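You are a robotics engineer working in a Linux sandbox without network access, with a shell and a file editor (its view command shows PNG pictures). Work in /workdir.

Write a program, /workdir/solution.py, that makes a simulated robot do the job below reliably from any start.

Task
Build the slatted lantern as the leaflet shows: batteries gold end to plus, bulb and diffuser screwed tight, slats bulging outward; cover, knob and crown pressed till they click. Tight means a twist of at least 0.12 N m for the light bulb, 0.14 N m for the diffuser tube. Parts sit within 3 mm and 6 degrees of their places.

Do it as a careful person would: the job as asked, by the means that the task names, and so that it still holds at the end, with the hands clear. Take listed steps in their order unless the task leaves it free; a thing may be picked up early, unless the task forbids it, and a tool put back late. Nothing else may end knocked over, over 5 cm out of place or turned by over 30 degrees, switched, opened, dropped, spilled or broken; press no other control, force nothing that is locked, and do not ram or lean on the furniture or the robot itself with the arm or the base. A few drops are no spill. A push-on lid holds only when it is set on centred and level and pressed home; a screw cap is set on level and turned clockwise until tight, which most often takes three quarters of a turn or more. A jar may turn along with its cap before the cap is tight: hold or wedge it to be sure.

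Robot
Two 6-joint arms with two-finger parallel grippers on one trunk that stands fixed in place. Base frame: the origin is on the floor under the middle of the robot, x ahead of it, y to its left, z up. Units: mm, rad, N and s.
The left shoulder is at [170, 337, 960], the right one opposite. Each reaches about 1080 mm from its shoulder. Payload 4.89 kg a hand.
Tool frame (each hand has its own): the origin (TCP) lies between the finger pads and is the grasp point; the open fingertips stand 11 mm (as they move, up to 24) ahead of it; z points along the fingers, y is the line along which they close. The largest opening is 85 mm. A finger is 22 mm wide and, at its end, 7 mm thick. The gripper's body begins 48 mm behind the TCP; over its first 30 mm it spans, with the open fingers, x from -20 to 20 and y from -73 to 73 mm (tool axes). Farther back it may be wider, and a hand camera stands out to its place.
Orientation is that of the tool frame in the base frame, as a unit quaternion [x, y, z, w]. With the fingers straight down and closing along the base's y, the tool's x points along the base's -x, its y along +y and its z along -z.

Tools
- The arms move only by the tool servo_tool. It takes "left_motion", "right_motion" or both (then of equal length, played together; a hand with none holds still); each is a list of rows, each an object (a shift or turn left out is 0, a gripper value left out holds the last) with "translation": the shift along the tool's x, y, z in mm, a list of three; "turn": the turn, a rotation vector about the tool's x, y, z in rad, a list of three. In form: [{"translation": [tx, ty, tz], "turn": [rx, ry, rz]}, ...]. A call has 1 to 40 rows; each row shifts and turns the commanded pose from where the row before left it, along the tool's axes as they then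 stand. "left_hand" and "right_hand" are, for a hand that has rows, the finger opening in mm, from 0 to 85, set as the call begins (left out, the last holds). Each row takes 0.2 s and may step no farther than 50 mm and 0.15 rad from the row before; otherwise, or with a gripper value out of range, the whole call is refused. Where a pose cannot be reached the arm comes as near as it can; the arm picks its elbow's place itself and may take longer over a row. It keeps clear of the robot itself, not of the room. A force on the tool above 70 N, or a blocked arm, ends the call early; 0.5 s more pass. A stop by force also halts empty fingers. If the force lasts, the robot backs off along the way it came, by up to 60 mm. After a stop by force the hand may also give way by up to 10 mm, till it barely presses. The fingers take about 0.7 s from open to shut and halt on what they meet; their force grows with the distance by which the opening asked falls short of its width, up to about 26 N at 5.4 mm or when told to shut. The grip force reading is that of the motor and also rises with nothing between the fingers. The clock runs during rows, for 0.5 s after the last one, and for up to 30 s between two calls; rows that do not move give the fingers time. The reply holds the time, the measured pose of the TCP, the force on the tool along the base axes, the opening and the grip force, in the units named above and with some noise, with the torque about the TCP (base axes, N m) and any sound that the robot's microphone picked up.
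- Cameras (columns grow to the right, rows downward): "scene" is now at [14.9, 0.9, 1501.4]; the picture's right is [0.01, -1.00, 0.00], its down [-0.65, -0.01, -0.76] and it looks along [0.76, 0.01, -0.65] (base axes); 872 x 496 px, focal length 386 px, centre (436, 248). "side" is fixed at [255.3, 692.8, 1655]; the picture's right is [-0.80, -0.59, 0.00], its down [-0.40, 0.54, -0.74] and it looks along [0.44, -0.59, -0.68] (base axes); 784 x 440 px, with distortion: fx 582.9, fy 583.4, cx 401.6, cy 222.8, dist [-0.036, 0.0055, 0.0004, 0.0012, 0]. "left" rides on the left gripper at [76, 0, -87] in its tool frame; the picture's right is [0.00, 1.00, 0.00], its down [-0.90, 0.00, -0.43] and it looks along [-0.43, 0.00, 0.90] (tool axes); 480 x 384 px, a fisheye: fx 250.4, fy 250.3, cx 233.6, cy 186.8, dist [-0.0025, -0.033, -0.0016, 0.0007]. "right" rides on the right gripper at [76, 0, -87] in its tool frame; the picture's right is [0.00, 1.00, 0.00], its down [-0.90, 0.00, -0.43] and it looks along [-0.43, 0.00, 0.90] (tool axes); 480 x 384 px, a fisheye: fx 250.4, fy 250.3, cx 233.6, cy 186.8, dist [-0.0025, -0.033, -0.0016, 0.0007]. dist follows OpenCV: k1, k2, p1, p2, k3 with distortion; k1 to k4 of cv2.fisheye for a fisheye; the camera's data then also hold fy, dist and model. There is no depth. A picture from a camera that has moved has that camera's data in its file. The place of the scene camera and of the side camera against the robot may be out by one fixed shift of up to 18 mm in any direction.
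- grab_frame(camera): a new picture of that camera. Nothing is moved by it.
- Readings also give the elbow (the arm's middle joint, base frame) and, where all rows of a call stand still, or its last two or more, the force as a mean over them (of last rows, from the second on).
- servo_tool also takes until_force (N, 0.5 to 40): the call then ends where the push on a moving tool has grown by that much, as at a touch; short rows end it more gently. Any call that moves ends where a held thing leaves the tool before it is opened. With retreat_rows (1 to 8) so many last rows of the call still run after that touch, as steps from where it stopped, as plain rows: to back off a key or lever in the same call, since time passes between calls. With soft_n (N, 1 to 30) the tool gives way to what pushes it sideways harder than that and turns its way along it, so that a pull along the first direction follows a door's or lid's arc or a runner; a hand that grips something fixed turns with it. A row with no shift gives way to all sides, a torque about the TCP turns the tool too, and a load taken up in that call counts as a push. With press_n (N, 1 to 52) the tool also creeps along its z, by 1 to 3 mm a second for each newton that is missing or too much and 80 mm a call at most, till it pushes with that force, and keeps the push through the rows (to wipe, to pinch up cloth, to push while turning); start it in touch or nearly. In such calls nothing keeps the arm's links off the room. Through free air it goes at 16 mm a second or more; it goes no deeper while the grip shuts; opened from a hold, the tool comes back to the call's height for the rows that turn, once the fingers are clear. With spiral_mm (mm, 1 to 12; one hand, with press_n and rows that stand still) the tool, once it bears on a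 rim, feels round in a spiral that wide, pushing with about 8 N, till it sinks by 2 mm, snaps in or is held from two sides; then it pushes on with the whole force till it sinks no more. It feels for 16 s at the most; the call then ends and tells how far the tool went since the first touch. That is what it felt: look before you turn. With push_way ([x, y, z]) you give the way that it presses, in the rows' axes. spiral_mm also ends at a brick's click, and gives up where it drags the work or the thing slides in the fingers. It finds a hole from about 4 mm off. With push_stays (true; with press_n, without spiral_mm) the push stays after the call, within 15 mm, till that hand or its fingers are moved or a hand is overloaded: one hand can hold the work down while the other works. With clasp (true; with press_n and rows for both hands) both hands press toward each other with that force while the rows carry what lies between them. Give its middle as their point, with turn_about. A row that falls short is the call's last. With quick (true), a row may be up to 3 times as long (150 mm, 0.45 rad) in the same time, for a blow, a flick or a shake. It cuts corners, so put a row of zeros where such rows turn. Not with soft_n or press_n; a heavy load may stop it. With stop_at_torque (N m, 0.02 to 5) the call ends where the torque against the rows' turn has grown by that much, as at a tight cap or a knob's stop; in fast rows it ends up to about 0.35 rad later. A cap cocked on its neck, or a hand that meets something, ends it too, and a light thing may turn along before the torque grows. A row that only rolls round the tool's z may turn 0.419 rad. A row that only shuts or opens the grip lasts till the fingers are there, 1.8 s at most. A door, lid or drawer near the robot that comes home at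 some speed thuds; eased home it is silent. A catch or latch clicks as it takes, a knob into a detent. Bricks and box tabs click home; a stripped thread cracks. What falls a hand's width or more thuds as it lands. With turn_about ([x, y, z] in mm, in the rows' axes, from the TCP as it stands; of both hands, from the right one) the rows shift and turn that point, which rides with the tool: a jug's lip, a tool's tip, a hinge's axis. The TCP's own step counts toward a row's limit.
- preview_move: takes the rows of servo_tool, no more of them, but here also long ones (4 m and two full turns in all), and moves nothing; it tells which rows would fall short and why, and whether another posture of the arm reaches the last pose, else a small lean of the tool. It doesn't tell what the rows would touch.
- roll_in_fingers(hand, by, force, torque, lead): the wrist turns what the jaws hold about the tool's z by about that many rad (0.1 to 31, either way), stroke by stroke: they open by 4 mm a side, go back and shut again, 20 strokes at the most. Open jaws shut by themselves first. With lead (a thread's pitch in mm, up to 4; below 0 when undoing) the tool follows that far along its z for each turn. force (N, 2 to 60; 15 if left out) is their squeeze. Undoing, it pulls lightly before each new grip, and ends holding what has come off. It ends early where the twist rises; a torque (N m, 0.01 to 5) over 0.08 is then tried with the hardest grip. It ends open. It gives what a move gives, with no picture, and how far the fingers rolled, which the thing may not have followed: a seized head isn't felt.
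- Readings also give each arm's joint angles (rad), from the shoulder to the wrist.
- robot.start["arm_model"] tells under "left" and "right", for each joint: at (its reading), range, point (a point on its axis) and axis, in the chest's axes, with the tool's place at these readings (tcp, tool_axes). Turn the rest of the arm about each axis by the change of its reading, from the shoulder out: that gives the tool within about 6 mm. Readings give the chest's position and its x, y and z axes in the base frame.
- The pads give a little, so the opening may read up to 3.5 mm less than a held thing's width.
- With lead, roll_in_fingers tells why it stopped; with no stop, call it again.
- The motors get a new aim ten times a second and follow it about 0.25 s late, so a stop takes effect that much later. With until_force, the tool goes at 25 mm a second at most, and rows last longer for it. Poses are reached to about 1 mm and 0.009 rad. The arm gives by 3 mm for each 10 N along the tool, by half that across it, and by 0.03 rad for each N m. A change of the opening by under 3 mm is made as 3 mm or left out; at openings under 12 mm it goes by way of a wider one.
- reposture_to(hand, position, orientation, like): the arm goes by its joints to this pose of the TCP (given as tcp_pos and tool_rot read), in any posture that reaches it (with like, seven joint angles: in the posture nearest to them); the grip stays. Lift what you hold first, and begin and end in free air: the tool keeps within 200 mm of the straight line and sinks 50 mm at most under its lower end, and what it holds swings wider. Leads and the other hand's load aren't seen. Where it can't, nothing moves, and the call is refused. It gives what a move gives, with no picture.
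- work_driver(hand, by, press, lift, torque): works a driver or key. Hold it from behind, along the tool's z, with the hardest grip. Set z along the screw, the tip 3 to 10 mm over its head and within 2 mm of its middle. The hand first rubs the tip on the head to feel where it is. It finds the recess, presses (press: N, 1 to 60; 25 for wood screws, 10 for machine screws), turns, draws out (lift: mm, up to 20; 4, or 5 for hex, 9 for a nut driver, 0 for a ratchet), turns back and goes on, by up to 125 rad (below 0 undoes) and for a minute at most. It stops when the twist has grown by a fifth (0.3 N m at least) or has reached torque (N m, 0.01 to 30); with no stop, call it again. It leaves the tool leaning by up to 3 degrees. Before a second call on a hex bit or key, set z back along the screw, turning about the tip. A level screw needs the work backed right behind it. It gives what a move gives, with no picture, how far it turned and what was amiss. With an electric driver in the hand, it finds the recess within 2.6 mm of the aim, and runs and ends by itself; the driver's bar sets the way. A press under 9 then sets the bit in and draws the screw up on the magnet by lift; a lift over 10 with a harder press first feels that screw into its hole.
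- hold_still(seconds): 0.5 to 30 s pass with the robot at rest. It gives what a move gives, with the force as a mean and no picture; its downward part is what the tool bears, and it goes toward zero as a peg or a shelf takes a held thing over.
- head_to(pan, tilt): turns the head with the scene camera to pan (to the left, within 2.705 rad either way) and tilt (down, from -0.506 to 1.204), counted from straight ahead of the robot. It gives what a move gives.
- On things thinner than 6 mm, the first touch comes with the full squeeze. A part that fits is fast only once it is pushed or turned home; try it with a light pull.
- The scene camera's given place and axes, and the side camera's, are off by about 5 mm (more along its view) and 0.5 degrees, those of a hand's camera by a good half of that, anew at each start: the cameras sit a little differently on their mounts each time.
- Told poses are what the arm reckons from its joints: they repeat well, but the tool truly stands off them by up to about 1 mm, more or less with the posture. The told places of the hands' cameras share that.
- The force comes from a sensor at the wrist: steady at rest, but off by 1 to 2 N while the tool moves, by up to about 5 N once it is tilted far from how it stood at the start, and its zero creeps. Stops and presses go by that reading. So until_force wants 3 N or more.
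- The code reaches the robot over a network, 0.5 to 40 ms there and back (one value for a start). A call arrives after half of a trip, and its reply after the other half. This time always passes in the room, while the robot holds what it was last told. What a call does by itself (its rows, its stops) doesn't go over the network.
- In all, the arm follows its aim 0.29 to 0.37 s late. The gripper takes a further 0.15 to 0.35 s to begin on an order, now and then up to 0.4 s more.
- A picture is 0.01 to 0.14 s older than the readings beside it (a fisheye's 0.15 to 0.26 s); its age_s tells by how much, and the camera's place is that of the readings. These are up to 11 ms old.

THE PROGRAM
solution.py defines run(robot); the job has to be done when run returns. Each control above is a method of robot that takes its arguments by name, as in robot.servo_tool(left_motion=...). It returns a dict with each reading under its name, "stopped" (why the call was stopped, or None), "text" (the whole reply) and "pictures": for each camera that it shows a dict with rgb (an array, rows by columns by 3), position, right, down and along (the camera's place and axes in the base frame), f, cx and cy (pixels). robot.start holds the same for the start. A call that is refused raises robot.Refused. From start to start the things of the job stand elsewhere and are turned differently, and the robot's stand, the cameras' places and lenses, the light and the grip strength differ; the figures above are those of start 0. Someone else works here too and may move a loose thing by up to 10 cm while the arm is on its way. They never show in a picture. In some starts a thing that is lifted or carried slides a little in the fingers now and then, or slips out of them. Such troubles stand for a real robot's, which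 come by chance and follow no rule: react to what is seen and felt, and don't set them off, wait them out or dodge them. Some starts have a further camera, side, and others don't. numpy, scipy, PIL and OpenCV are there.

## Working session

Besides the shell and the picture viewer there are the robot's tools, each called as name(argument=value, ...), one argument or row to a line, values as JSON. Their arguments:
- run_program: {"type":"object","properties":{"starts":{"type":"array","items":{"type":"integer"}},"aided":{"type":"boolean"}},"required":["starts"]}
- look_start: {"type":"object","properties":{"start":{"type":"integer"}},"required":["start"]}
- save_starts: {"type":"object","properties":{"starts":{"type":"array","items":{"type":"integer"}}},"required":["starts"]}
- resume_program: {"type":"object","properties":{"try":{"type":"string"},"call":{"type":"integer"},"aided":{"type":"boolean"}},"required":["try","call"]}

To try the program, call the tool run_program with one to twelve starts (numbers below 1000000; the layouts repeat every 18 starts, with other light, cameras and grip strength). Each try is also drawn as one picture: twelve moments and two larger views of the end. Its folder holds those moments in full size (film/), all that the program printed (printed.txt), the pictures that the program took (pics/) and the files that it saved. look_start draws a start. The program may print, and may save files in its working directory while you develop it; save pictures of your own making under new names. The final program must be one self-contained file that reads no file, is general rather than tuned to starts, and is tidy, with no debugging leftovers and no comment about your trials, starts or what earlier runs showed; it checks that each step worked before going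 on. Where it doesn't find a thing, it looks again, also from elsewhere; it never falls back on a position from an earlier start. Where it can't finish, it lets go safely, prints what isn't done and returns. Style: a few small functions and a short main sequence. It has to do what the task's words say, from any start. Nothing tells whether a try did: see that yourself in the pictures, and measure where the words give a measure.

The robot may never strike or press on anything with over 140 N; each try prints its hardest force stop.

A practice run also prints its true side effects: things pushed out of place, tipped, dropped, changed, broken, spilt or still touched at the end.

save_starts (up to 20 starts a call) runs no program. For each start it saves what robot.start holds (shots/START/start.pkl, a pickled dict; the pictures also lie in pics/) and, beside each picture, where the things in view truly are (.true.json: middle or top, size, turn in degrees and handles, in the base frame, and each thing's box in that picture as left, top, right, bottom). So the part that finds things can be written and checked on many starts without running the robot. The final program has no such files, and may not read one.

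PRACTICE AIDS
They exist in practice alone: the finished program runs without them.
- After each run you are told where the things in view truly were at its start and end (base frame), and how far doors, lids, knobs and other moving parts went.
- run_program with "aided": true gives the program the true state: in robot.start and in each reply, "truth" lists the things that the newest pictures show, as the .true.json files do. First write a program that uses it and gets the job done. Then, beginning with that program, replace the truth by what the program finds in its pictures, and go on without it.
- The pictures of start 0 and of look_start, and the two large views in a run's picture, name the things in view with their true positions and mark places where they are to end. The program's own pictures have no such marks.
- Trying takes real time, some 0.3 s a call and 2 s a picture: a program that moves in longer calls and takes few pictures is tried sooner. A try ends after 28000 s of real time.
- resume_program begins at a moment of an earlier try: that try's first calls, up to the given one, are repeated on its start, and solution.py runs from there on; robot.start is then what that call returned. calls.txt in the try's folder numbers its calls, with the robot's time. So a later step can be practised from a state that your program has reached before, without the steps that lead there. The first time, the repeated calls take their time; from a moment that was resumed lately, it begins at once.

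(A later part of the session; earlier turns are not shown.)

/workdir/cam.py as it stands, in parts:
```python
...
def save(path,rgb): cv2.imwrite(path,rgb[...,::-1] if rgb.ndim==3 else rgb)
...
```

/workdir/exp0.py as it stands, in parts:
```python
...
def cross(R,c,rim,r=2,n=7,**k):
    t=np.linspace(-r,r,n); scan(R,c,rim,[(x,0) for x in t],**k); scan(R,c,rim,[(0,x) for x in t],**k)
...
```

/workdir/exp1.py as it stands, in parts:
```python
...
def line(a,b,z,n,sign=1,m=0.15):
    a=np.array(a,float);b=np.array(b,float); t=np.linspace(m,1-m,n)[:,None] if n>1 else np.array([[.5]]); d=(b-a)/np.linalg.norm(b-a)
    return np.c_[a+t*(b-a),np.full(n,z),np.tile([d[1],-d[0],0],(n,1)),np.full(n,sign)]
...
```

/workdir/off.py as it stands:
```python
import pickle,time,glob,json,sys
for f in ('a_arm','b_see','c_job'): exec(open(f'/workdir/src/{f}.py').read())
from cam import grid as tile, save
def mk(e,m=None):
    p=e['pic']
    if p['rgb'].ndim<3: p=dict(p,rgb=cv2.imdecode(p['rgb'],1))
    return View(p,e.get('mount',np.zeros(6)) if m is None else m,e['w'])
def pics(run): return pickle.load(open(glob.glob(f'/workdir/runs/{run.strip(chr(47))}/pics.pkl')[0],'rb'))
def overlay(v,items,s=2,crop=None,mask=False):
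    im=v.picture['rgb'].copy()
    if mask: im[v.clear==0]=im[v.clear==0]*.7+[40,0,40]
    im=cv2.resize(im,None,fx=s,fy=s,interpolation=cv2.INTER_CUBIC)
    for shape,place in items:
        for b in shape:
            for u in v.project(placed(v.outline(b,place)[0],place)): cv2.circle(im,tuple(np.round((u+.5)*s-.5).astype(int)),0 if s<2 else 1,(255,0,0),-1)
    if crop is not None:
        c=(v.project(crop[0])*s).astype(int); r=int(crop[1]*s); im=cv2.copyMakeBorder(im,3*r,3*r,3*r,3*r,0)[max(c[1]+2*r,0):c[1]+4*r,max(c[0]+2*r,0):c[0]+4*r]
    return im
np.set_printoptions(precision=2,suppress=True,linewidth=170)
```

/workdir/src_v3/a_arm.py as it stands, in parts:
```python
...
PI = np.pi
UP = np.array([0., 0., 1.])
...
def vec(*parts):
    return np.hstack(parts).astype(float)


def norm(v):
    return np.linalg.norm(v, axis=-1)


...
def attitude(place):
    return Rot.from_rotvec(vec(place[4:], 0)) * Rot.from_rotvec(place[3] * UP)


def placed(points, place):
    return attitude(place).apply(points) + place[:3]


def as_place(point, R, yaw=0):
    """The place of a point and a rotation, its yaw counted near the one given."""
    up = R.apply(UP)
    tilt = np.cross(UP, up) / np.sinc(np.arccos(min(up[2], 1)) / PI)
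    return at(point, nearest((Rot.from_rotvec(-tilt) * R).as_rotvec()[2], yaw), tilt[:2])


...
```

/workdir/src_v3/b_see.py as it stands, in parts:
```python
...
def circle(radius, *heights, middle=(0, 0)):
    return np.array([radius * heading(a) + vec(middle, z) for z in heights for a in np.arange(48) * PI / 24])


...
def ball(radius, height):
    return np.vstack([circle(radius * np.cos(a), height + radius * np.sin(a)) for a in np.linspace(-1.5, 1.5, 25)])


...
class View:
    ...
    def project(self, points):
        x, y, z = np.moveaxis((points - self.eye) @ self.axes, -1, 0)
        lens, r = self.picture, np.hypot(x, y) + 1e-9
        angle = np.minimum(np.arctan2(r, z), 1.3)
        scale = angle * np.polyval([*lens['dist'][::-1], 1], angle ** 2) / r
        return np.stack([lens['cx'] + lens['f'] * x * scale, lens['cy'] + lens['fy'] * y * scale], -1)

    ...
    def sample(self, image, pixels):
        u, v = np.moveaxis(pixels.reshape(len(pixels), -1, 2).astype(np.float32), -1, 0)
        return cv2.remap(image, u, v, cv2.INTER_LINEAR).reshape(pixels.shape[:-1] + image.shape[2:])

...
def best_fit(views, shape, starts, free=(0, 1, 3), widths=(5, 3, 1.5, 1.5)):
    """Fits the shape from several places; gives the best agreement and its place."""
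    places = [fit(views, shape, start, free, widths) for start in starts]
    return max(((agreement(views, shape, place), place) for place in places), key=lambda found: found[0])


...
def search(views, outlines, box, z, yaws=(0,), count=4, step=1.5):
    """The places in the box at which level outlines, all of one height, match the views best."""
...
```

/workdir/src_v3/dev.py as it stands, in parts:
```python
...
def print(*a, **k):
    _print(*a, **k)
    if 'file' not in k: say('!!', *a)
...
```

View /workdir/v/a.png

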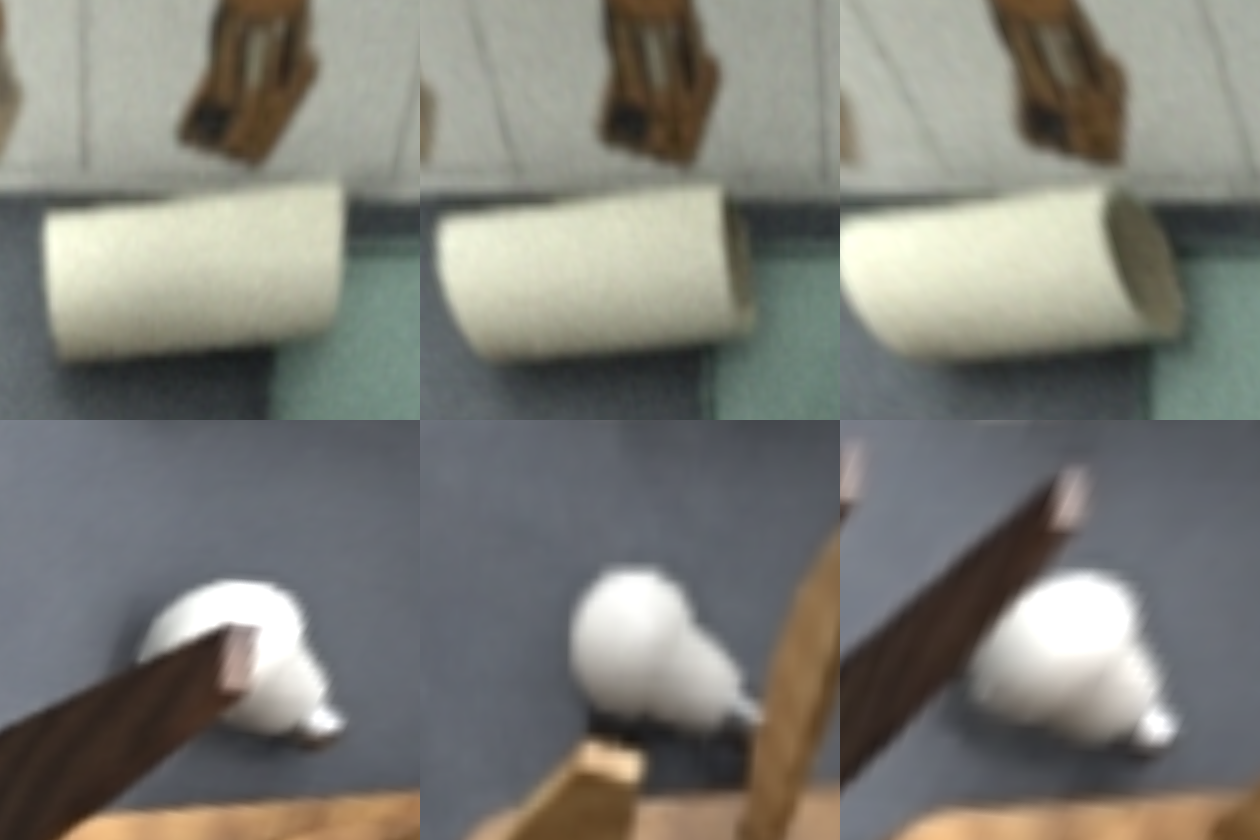

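```bash
cd /workdir && cat > t12.py <<'E'
from off import *
def lying(c,yaw,pitch,zc):
    R=Rot.from_rotvec(yaw*UP)*Rot.from_rotvec([pitch,0,0]); return as_place(vec(c)-R.apply(zc*UP),R,yaw)
P=pics('018_start4'); V=[mk(P[k]) for k in (43,44,45)]
hit=search(V,[circle(18,17)],(800,1000,-200,0),741,[0],3); print(hit)
shape=[ball(17.4,50.7),ball(12,29),circle(6.5,0,18)]
c=vec(hit[0][1][:2],758)
sh,pl=best_fit(V,shape,[lying(c,y,1.35,50.7) for y in np.arange(12)*PI/6],range(6),(6,4,2,1.5,1.5))
print(sh,pl,attitude(pl).apply(UP),placed(50.7*UP,pl))
ims=[]
for v in V:
    u,w=np.meshgrid(np.arange(-10,80,.2),np.arange(-30,30,.2))
    ax=attitude(pl).apply(UP); side=np.cross(ax,v.eye-placed(35*UP,pl)); side/=norm(side)
    pts=pl[:3]+u[...,None]*ax+w[...,None]*side
    im=np.clip(v.sample(v.rgb,v.project(pts)),0,255).astype(np.uint8)
    for z in range(0,71,10): cv2.line(im,(int((z+10)*5),0),(int((z+10)*5),20),(255,0,0),1)
    for r in (-10,0,10): cv2.line(im,(0,150+5*r),(20,150+5*r),(255,0,0),1)
    cv2.circle(im,(int(60.7*5),150),87,(255,0,0),1); cv2.circle(im,(39*5,150),60,(0,0,255),1); cv2.rectangle(im,(50,118),(140,182),(0,160,0),1)
    ims.append(im)
save('v/a.png',tile(ims,3))
E
python3 t12.py
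```

```text
[(np.float32(0.5421799), array([ 857., -107.,  741.,    0.,    0.,    0.])), (np.float32(0.37169218), array([860. , -48.5, 741. ,   0. ,   0. ,   0. ])), (np.float32(0.30463505), array([ 801.5, -185. ,  741. ,    0. ,    0. ,    0. ]))]
0.711864406779661 [ 814.5  -139.75  751.81    1.99   -0.89    1.12] [0.78 0.61 0.14] [ 853.91 -108.66  758.92]
```

View /workdir/v/a.png

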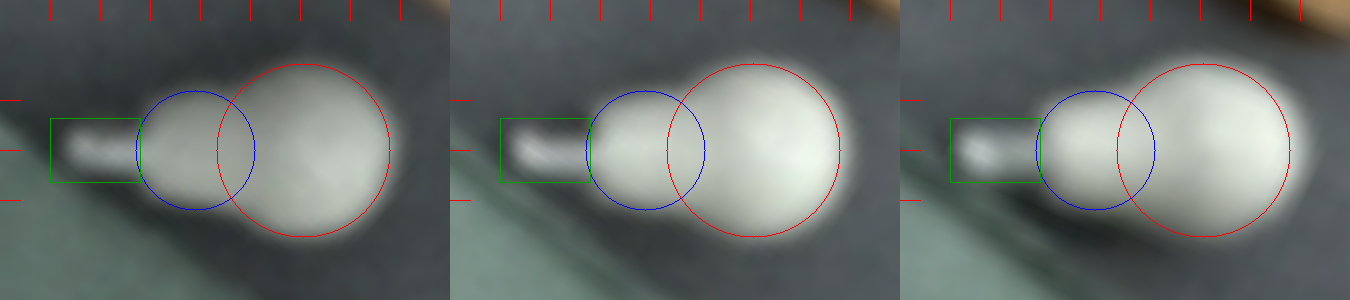

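```bash
cd /workdir && cat mk.sh && wc -l src/* && cat src/a_arm.py
```

```text
#!/bin/sh
# mk.sh [final | extra files in src]
cd /workdir; cat src/a_arm.py src/b_see.py src/c_job.py > solution.py
[ "$1" = final ] || { cat src/dev.py >> solution.py; for f in "$@"; do cat src/$f.py >> solution.py; done; }
python3 -m py_compile solution.py
  198 src/a_arm.py
  272 src/b_see.py
  556 src/c_job.py
   59 src/dev.py
   16 src/drop.py
   35 src/expA.py
 1136 total
"""Builds the slatted lantern: the right hand fits the parts from the tray, the left hand the slats.

Lengths are in mm, angles in rad. The hand frame has the base's axes when the fingers point down and close
along y. A place is (x, y, z, yaw, tilt about x, tilt about y); that of a part is the middle of its underside.
"""
from collections import namedtuple
from functools import lru_cache

import cv2
import numpy as np
from scipy.optimize import least_squares
from scipy.sparse.csgraph import dijkstra
from scipy.spatial import ConvexHull, cKDTree
from scipy.spatial.transform import Rotation as Rot

PI = np.pi
UP = np.array([0., 0., 1.])
TCP = np.zeros(3)
FINGERTIPS = -24.3 * UP
DOWN = Rot.from_quat([0, 1, 0, 0])
CAMERA, CAMERA_AXES = np.array([-76., 0., 87.]), DOWN * Rot.from_euler('YZ', [-.4445, PI / 2])
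TABLE, TRAY, CEILING = 740, 4, 965


class Trouble(Exception):
    """A step did not work."""


# ---------------------------------------------------------------- geometry

def vec(*parts):
    return np.hstack(parts).astype(float)


def norm(v):
    return np.linalg.norm(v, axis=-1)


def heading(angle):
    return vec(np.cos(angle), np.sin(angle), 0)


def nearest(angle, to, period=2 * PI):
    """The angle, give or take whole periods, that lies nearest to another."""
    return angle + period * np.round((to - angle) / period)


def at(point, yaw=0, tilt=(0, 0)):
    return vec(point, yaw, tilt)


def above(place, z):
    return vec(place[:2], z, place[3:])


def attitude(place):
    return Rot.from_rotvec(vec(place[4:], 0)) * Rot.from_rotvec(place[3] * UP)


def placed(points, place):
    return attitude(place).apply(points) + place[:3]


def as_place(point, R, yaw=0):
    """The place of a point and a rotation, its yaw counted near the one given."""
    up = R.apply(UP)
    tilt = np.cross(UP, up) / np.sinc(np.arccos(min(up[2], 1)) / PI)
    return at(point, nearest((Rot.from_rotvec(-tilt) * R).as_rotvec()[2], yaw), tilt[:2])


def joined(outer, inner):
    """Where something is that has the inner place in the frame of the outer."""
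    return as_place(placed(inner[:3], outer), attitude(outer) * attitude(inner), outer[3] + inner[3])


def inverse(place):
    back = attitude(place).inv()
    return as_place(-back.apply(place[:3]), back, -place[3])


# ---------------------------------------------------------------- the arms

class Arm:
    """One arm. It takes a tip, which is a point of the hand frame, to places."""

    def __init__(self, robot, name):
        self.robot, self.name, self.side = robot, name, 1 if name == 'left' else -1
        self.root = vec(robot.start['arm_model'][name]['point'][0]) + robot.start['chest position']
        self.mount, self.held, self.clicks = np.zeros(6), None, 0
        self.read(robot.start)
        self.aim = self.place

    def read(self, reply):
        value = {key[len(self.name) + 1:]: reply[key] for key in reply if key.startswith(self.name + '_')}
        wound = self.side * (value['joint angles'][6] - value['joint angles'][0])
        self.place = as_place(value['tcp_pos'], Rot.from_quat(value['tool_rot']) * DOWN.inv(), wound)
        self.force, self.twist, self.opening = vec(value['wrist_force']), value['ft_torque'][2], value['opening']
        self.stopped = reply.get('stopped') or ''
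        self.clicks += any(sound in str(reply.get('heard')) for sound in ('snap', 'click'))

    def azimuth(self, point):
        x, y = point[:2] - self.root[:2]
        return np.arctan2(y, x) + self.side * np.arcsin(134 / np.hypot(x, y))

    def wound(self, place):
        """The place with its yaw counted within the last joint's range."""
        return at(place[:3], nearest(place[3], self.azimuth(place)), place[4:])

    def spare(self, place, tip=TCP):
        """How much of the reach is left with the tip at a place."""
        wrist, fingers = placed(242 * UP - tip, place), attitude(place).apply(-UP)
        across = heading(self.azimuth(wrist) + PI / 2)
        link = np.cross(fingers, across)
        return 817 - norm(np.cross(wrist - 100 * link / norm(link) - self.root, across))

    def leaning(self, place, tip=TCP, way=None, margin=6):
        """The place, with the fingers leant outward, or along a given way, as far as it takes to reach it."""
        axis = heading((self.azimuth(place) if way is None else way) - PI / 2)[:2]
        for lean in np.arange(0, .7, .01):
            leant = at(place[:3], place[3], place[4:] + lean * axis)
            if self.spare(leant, tip) > margin:
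                return leant
        raise Trouble(f'the {self.name} arm cannot reach {place[:3].round()}')

    def servo(self, rows, opening=None, **options):
        """Plays rows, given as places in the frame of the hand as it then stands."""
        motion = [dict(translation=DOWN.apply(row[:3]).tolist(), turn=DOWN.apply(attitude(row).as_rotvec()).tolist())
                  for row in rows]
        if opening is not None:
            options[self.name + '_hand'] = opening
        reply = self.robot.servo_tool(**{self.name + '_motion': motion}, **options)
        self.read(reply)
        for row in rows:
            self.aim = joined(self.aim, row)
        if self.stopped or 'press_n' in options or 'out of reach' in reply['text']:
            self.aim = self.place
        if self.held is not None and 'left the tool' in self.stopped:
            raise Trouble(f'the {self.held.name} slipped out of the fingers')

    def play(self, rows, opening=None, **options):
        """Plays any number of rows, until something stops them."""
        for i in range(0, len(rows), 40):
            self.servo(rows[i:i + 40], opening, **options)
            if self.stopped:
                return

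    def rows(self, start, end, tip, step):
        """Rows that take the tip along a straight line, and the place of the hand after them."""
        count = int(max(norm((end - joined(start, at(tip)))[:3]) / step, norm((end - start)[3:]) / .14)) + 1
        while True:
            line = np.linspace(joined(start, at(tip)), end, count + 1)[1:]
            path = [start] + [joined(self.leaning(place, tip), at(-tip)) for place in line]
            rows = [joined(inverse(a), b) for a, b in zip(path, path[1:])]
            if all(norm(row[:3]) < 48 and norm(row[3:]) < .145 for row in rows):
                return rows, path[-1]
            count += 1 + count // 5

    def move(self, *places, tip=TCP, opening=None, step=45, rest=0):
        """Takes the tip through places in free air."""
        rows, start = [], self.aim
        for place in places:
            more, start = self.rows(start, place, tip, step)
            rows += more
        self.play(rows + [at(TCP)] * rest, opening)
        if self.stopped:
            raise Trouble(f'the {self.name} hand was stopped: {self.stopped}')

    def shift(self, by, opening=None, step=45, rest=0, **options):
        """Shifts the hand without turning it; the options are those of servo_tool."""
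        count = int(norm(by) / step) + 1
        self.play([at(attitude(self.aim).inv().apply(by / count))] * count + [at(TCP)] * rest, opening, **options)

    def settle(self, place, tip=TCP):
        """Moves in free air, then corrects by the readings until the tip is at the place."""
        self.move(place, tip=tip, rest=2)
        if norm((self.place - self.aim)[3:]) > .008:
            self.aim = self.place
            self.move(place, tip=tip, rest=2)
        for _ in range(4):
            miss = place[:3] - placed(tip, self.place)
            if norm(miss * [1, 1, .4]) < .3:
                break
            self.shift(miss, rest=2)
        self.aim = self.aim + at(placed(tip, self.place) - placed(tip, self.aim))

    def rise(self, z=CEILING):
        if self.aim[2] < z - 1:
            self.move(above(self.aim, z))

    def grip(self, opening):
        self.servo([at(TCP)], opening)

    def look(self):
        return View(self.robot.grab_frame(camera=self.name)['pictures'][self.name], self.mount, self.opening)

    def park(self):
        self.rise()
        self.move(at((450, self.side * 450, 1050)))
```

```bash
cd /workdir && cat src/b_see.py
```

```text
# ---------------------------------------------------------------- the parts
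# A shape is a list of convex bodies, each given by its corners.

def circle(radius, *heights, middle=(0, 0)):
    return np.array([radius * heading(a) + vec(middle, z) for z in heights for a in np.arange(48) * PI / 24])


def block(length, width, *heights, middle=(0, 0)):
    return np.array([vec(middle, z) + (i * length / 2, j * width / 2, 0) for z in heights for i in (-1, 1) for j in (-1, 1)])


def ball(radius, height):
    return np.vstack([circle(radius * np.cos(a), height + radius * np.sin(a)) for a in np.linspace(-1.5, 1.5, 25)])


def blade():
    """A slat: its straight edge is at +x, its bulge at -x."""
    widths = {0: 20, **{z: 31 - .0035 * (z - 66) ** 2 for z in np.linspace(33, 143, 21)}}
    return np.array([(x, y, z) for z, width in widths.items() for x in (5.2, 5.2 - width) for y in (-2.5, 2.5)])


def hand_bodies(opening):
    """The gripper's body, the fingers and their links."""
    bodies, back = [block(42, 90, 50, 68)], opening ** 2 / 600
    for side in (-1, 1):
        bodies.append(block(23, 9, 20, back - 25, middle=(0, side * (opening / 2 + 4))))
        bodies.append(np.vstack([block(26, 24, 11 + back, middle=(0, side * (opening / 2 + 14))),
                                 block(36, 54, 55, 65, middle=(0, side * 45))]))
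    return bodies


def cloud(bodies):
    """Points a few mm apart all over convex bodies."""
    points = []
    for corners in np.vstack([body[ConvexHull(body).simplices] for body in bodies]):
        count = int(norm(corners - np.roll(corners, 1, 0)).max() / 3) + 1
        i, j = np.triu_indices(count + 1)
        points.append(np.column_stack([i, j - i, count - j]) @ corners / count)
    points = np.vstack(points)
    return points[np.unique(np.round(points / 3) @ [1, 1e3, 1e6], return_index=True)[1]]


@lru_cache(None)
def hand_cloud(opening):
    return cloud(hand_bodies(opening) + [circle(45, 78, 190), block(70, 44, 68, 110, middle=(-68, 0))])


@lru_cache(None)
def part_cloud(name):
    return cloud([np.vstack([body, body * [1, 1, 0]]) for body in PARTS[name].shape])


# plan: the outline that is searched for; skin: points that show the tint; hold: the TCP's height in the grip;
# hover: the room left under the part, should it slide down in the fingers;
# rim, seat: the height over the base's underside at which the part meets its mount, and at which it is home.
Part = namedtuple('Part', 'shape plan skin tint top hold width hover rim seat')
PARTS = dict(
    battery=Part([circle(6.8, -24, 24)[:, [2, 0, 1]] + 7 * UP], block(48, 14, 7), block(12, 4, 12), (-.27, .17),
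                 14, 26, 13.9, 24, 33, 21.5),
    knob=Part([circle(11, 17)], circle(11.5, 17), circle(6, 17), (.115, .44), 17, 26, 24.9, 24, 32, 20.5),
    cover=Part([block(64.3, 45.6, 20), block(64.3, 45.6, 0, 20)], block(65, 46, 20), circle(15, 20), (0, -.02),
               20, 27, 45.6, 24, 32, 20),
    ring=Part([circle(23.75, 12), circle(14.9, 12)], circle(23.75, 12), circle(19, 12), (0, -.02),
              12, 23.5, 46.8, 24, 66, 48),
    bulb=Part([ball(17.4, 50.7)], circle(18, 51), circle(8, 58), (0, 0), 68, 48, 34.4, 30, 62.5, 46),
    tube=Part([circle(28.1, 129), circle(25.1, 129), circle(28.1, 0, 129)], circle(27, 129), circle(26.5, 129),
              (.025, .04), 129, 110, 56.2, 40, 60, 34.5),
    crown=Part([circle(68.6, 13), circle(14.8, 22, 36)], circle(68.6, 13), circle(50, 13), (.135, .165),
               36, 42, 29.6, 24, 162, 157),
    slat=Part([block(10.4, 5, 143), blade()], None, np.array([(-4, 0, z) for z in range(100, 136, 5)]), (.125, .14),
              143, 129, 4.8, 40, 36, 20))

# The base's frame lies under the lantern's axis, with x away from the battery end.
SLOT_ANGLES = np.arange(10) * PI / 5
SLOTS = [placed(block(20.7, 5.6, 36, middle=(56.9, 0)), at(TCP, a)) for a in SLOT_ANGLES]
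PLATE = np.vstack([circle(22, 20, middle=(x, y)) for x in (-118, 62) for y in (-60, 60)])
SOCKET = circle(7.1, 66)
HOLDER, SHAFT, BAYS = (-109, 28), (-109, -50.3), [(-100.1, 28), (-117.8, 28)]
BASE_CLOUD = cloud([np.vstack([PLATE, PLATE * [1, 1, 0]]), circle(75, 20, 36), circle(24, 36, 48), circle(13, 48, 66),
                    block(40, 57, 20, 32, middle=HOLDER), circle(2.5, 20, 32, middle=SHAFT)])


# ---------------------------------------------------------------- the pictures

class View:
    """A picture of a hand camera, with the error of its mount taken out."""

    def __init__(self, picture, mount, opening):
        self.picture, self.rgb = picture, picture['rgb'].astype(np.float32)
        self.told = Rot.from_matrix(np.transpose([picture[k] for k in ('right', 'down', 'along')]))
        self.remount(mount)
        rows, columns = np.indices(self.rgb.shape[:2])
        self.clear = (np.hypot(columns - picture['cx'], rows - picture['cy']) < .95 * picture['f']).astype(np.uint8)
        self.clear[:3] = self.clear[-3:] = self.clear[:, :3] = self.clear[:, -3:] = 0
        for body in hand_bodies(opening):
            self.hide((self.told * CAMERA_AXES.inv()).apply(body - CAMERA) + picture['position'])

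    def remount(self, mount):
        self.mount, self.eye = mount, self.picture['position'] + self.told.apply(mount[:3])
        self.axes = (self.told * Rot.from_rotvec(mount[3:])).as_matrix()

    def project(self, points):
        x, y, z = np.moveaxis((points - self.eye) @ self.axes, -1, 0)
        lens, r = self.picture, np.hypot(x, y) + 1e-9
        angle = np.minimum(np.arctan2(r, z), 1.3)
        scale = angle * np.polyval([*lens['dist'][::-1], 1], angle ** 2) / r
        return np.stack([lens['cx'] + lens['f'] * x * scale, lens['cy'] + lens['fy'] * y * scale], -1)

    def hide(self, body):
        """Marks what a convex body covers as not to be used."""
        points, _ = self.outline(body, at(TCP))
        corners = np.round(self.project(points)).astype(np.int32)
        cv2.fillPoly(self.clear, [corners], 0)
        cv2.polylines(self.clear, [corners], True, 0, 5)

    def sample(self, image, pixels):
        u, v = np.moveaxis(pixels.reshape(len(pixels), -1, 2).astype(np.float32), -1, 0)
        return cv2.remap(image, u, v, cv2.INTER_LINEAR).reshape(pixels.shape[:-1] + image.shape[2:])

    def outline(self, body, place):
        """Points of a convex body that lie on its outline, a few pixels apart, and the outline's way there."""
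        seen = (placed(body, place) - self.eye) @ self.axes
        flat = seen[:, :2] / np.maximum(seen[:, 2:], 5)
        ring = cv2.convexHull(flat.astype(np.float32), returnPoints=False).ravel()
        ring = np.append(ring, ring[0])
        run = vec(0, np.cumsum(norm(np.diff(flat[ring], axis=0)) + 1e-9))
        count = int(np.clip(run[-1] * self.picture['f'] / 2.5, 12, 120))
        steps = (np.arange(count) + .5) / count * run[-1]
        k = np.searchsorted(run, steps) - 1
        way = body[ring[k + 1]] - body[ring[k]]
        return body[ring[k]] + way * ((steps - run[k]) / np.diff(run)[k])[:, None], way / norm(way)[:, None]

    def edges(self, shape, place, width):
        """For the shape's outline points in clear view: the points, the nearest edges, their normals and strengths."""
        points, ways = map(np.vstack, zip(*[self.outline(body, place) for body in shape]))
        pixels = self.project(placed(points, place))
        along = self.project(placed(points + .3 * ways, place)) - pixels
        along /= norm(along)[:, None] + 1e-9
        normals = along[:, ::-1] * [1, -1]
        steps = np.arange(-width - 1, width + 1.01, .25)
        line = pixels[:, None] + steps[:, None] * normals[:, None]
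        colours = sum(self.sample(self.rgb, line + k * along[:, None]) for k in (-.8, 0, .8)) / 3
        slope, steps = norm(colours[:, 4:] - colours[:, :-4]) / 3 ** .5, steps[2:-2]
        peak = (slope[:, 2:-2] >= slope[:, :-4]) & (slope[:, 2:-2] >= slope[:, 4:])
        best = (peak * slope[:, 2:-2] * np.exp(-(steps[2:-2] / width) ** 2)).argmax(1) + 2
        a, b, c = (slope[np.arange(len(best)), best + k] for k in (-2, 0, 2))
        offset = steps[best] + np.clip(.25 * (a - c) / (a - 2 * b + c - 1e-6), -.5, .5)
        strength = b * (b >= np.maximum(a, c))
        clear = self.sample(self.clear, pixels) > 0
        return points[clear], (pixels + offset[:, None] * normals)[clear], normals[clear], strength[clear]


def misses(view, place, edges):
    points, pixels, normals, strength = edges
    return ((view.project(placed(points, place)) - pixels) * normals).sum(1) * np.minimum(strength / 12, 1)


def agreement(views, shape, place):
    """The share of the shape's outline that the views bear out."""
    hits = []
    for view in views:
        points, pixels, normals, strength = view.edges(shape, place, 2)
        hits += list((norm(view.project(placed(points, place)) - pixels) < 1) & (strength > 4))
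    return sum(hits) / (len(hits) + 8)


def fit(views, shape, place, free=(0, 1, 3), widths=(5, 3, 1.5, 1.5), mount=None, seen=None):
    """Moves the shape until its outline lies on the views' edges.

    A mount that is given is fitted too, in place. Seen tells where each view by itself shows the shape.
    """
    start, free = vec(place, np.zeros(6) if mount is None else mount), list(free)
    scales = vec(10, 10, 3, .2, .03, .03, 3, 3, 5, .006, .006, .006)
    free += [] if mount is None else range(6, 12)
    state = start.copy()

    def residuals(values):
        state[free] = start[free] + values * scales[free]
        for view in views if mount is not None else ():
            view.remount(state[6:])
        return vec(*[misses(view, state[:6], e) for view, e in zip(views, edges)], .3 * values)

    values = np.zeros(len(free))
    for width in widths:
        edges = [view.edges(shape, *((seen[i], 2) if seen else (state[:6], width))) for i, view in enumerate(views)]
        seen = None
        values = least_squares(residuals, values, loss='cauchy', f_scale=width / 4, ftol=1e-4).x
        residuals(values)
    if mount is not None:
        mount[:] = state[6:]
    return state[:6]


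def best_fit(views, shape, starts, free=(0, 1, 3), widths=(5, 3, 1.5, 1.5)):
    """Fits the shape from several places; gives the best agreement and its place."""
    places = [fit(views, shape, start, free, widths) for start in starts]
    return max(((agreement(views, shape, place), place) for place in places), key=lambda found: found[0])


def around(place, step):
    """The place and eight others round it."""
    return [place + at((i * step, j * step, 0)) for i in (0, -1, 1) for j in (0, -1, 1)]


def grid(box, z, step):
    x, y = np.meshgrid(np.arange(box[0], box[1], step), np.arange(box[2], box[3], step), indexing='ij')
    return np.stack([x, y, np.full(x.shape, z)], -1)


def edge_field(view, points):
    """How strong the edges are on a level grid and which way they run, as a complex number with the angle doubled."""
    pixels = view.project(points)
    image = cv2.GaussianBlur(view.sample(view.rgb, pixels), (0, 0), .7)
    slope = np.gradient(image, axis=0) + 1j * np.gradient(image, axis=1)
    field = (slope ** 2).mean(2)
    clear = view.sample(view.clear, pixels) > 0
    return field / (abs(field) + 9) * clear, clear


def peaks(score, count, radius):
    score, found = score.copy(), []
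    for _ in range(count):
        i, j = np.unravel_index(score.argmax(), score.shape)
        found.append((i, j))
        score[max(i - radius, 0):i + radius + 1, max(j - radius, 0):j + radius + 1] = -9
    return found


def search(views, outlines, box, z, yaws=(0,), count=4, step=1.5):
    """The places in the box at which level outlines, all of one height, match the views best."""
    points = grid(box, z + outlines[0][0, 2], step)
    fields, clears = zip(*[edge_field(view, points) for view in views])
    field = sum(fields) / (sum(clears) + .5)
    field = cv2.GaussianBlur(np.dstack([field.real, field.imag]).astype(np.float32), (0, 0), .8)
    half = int(max(norm(o[:, :2]).max() for o in outlines) / step) + 2
    field = cv2.copyMakeBorder(field, half, half, half, half, cv2.BORDER_CONSTANT)
    scores = []
    for yaw in yaws:
        pattern = np.zeros((2 * half + 1, 2 * half + 1), complex)
        for outline in outlines:
            ring = cv2.convexHull(placed(outline, at(TCP, yaw))[:, :2].astype(np.float32))[:, 0] @ [1, 1j] / step
            for a, b in zip(ring, np.roll(ring, 1)):
                line = np.linspace(a, b, int(abs(b - a)) + 1, endpoint=False) + half * (1 + 1j) + .5 + .5j
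                pattern[line.real.astype(int), line.imag.astype(int)] = -((b - a) / abs(b - a)) ** 2
        pattern = (np.dstack([pattern.real, pattern.imag]) / np.count_nonzero(pattern)).astype(np.float32)
        scores.append(cv2.matchTemplate(field, pattern, cv2.TM_CCORR))
    best, which = np.max(scores, 0), np.argmax(scores, 0)
    return [(best[ij], at(vec(points[ij][:2], z), yaws[which[ij]])) for ij in peaks(best, count, int(15 / step))]


def tints(view, points):
    """How red, how yellow and how light the view is at the points, against its usual colour."""
    colour = view.sample(view.rgb, view.project(points)) + 8
    r, g, b = np.moveaxis(colour / (np.median(view.rgb[view.clear > 0], 0) + 8), -1, 0)
    return np.stack([(r - g) / (r + g), (g - b) / (g + b), (r + g + b) / 3], -1)


def search_slats(views, box, z, count):
    """The places in the box at which all views show wood all over an upright slat's face."""
    points, scores = grid(box, z, 2), []
    face = np.array([(x, 0, h) for h in (25, 50, 75, 100) for x in (2, -8, -18)] + [(0, 0, h) for h in range(110, 143, 6)])
    beside = np.array([(10, 0, 120), (10, 0, 60), (-16, 0, 138), (-31, 0, 62), (0, 0, 152)])
    for yaw in (0, PI):
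        spots = points[:, :, None] + placed(np.vstack([face, beside]), at(TCP, yaw))
        wood = [np.clip(tints(v, spots)[..., 0] * 15, 0, 1) for v in views]
        clear = [v.sample(v.clear, v.project(spots)) > 0 for v in views]
        wood = np.min(np.where(clear, wood, 1), 0) * (sum(clear) >= min(2, len(views)))
        scores.append(wood[..., :len(face)].mean(-1) - .5 * wood[..., len(face):].mean(-1))
    best, which = np.max(scores, 0), np.argmax(scores, 0)
    return [(best[ij], at(points[ij], which[ij] * PI)) for ij in peaks(best, count, 12)]
```

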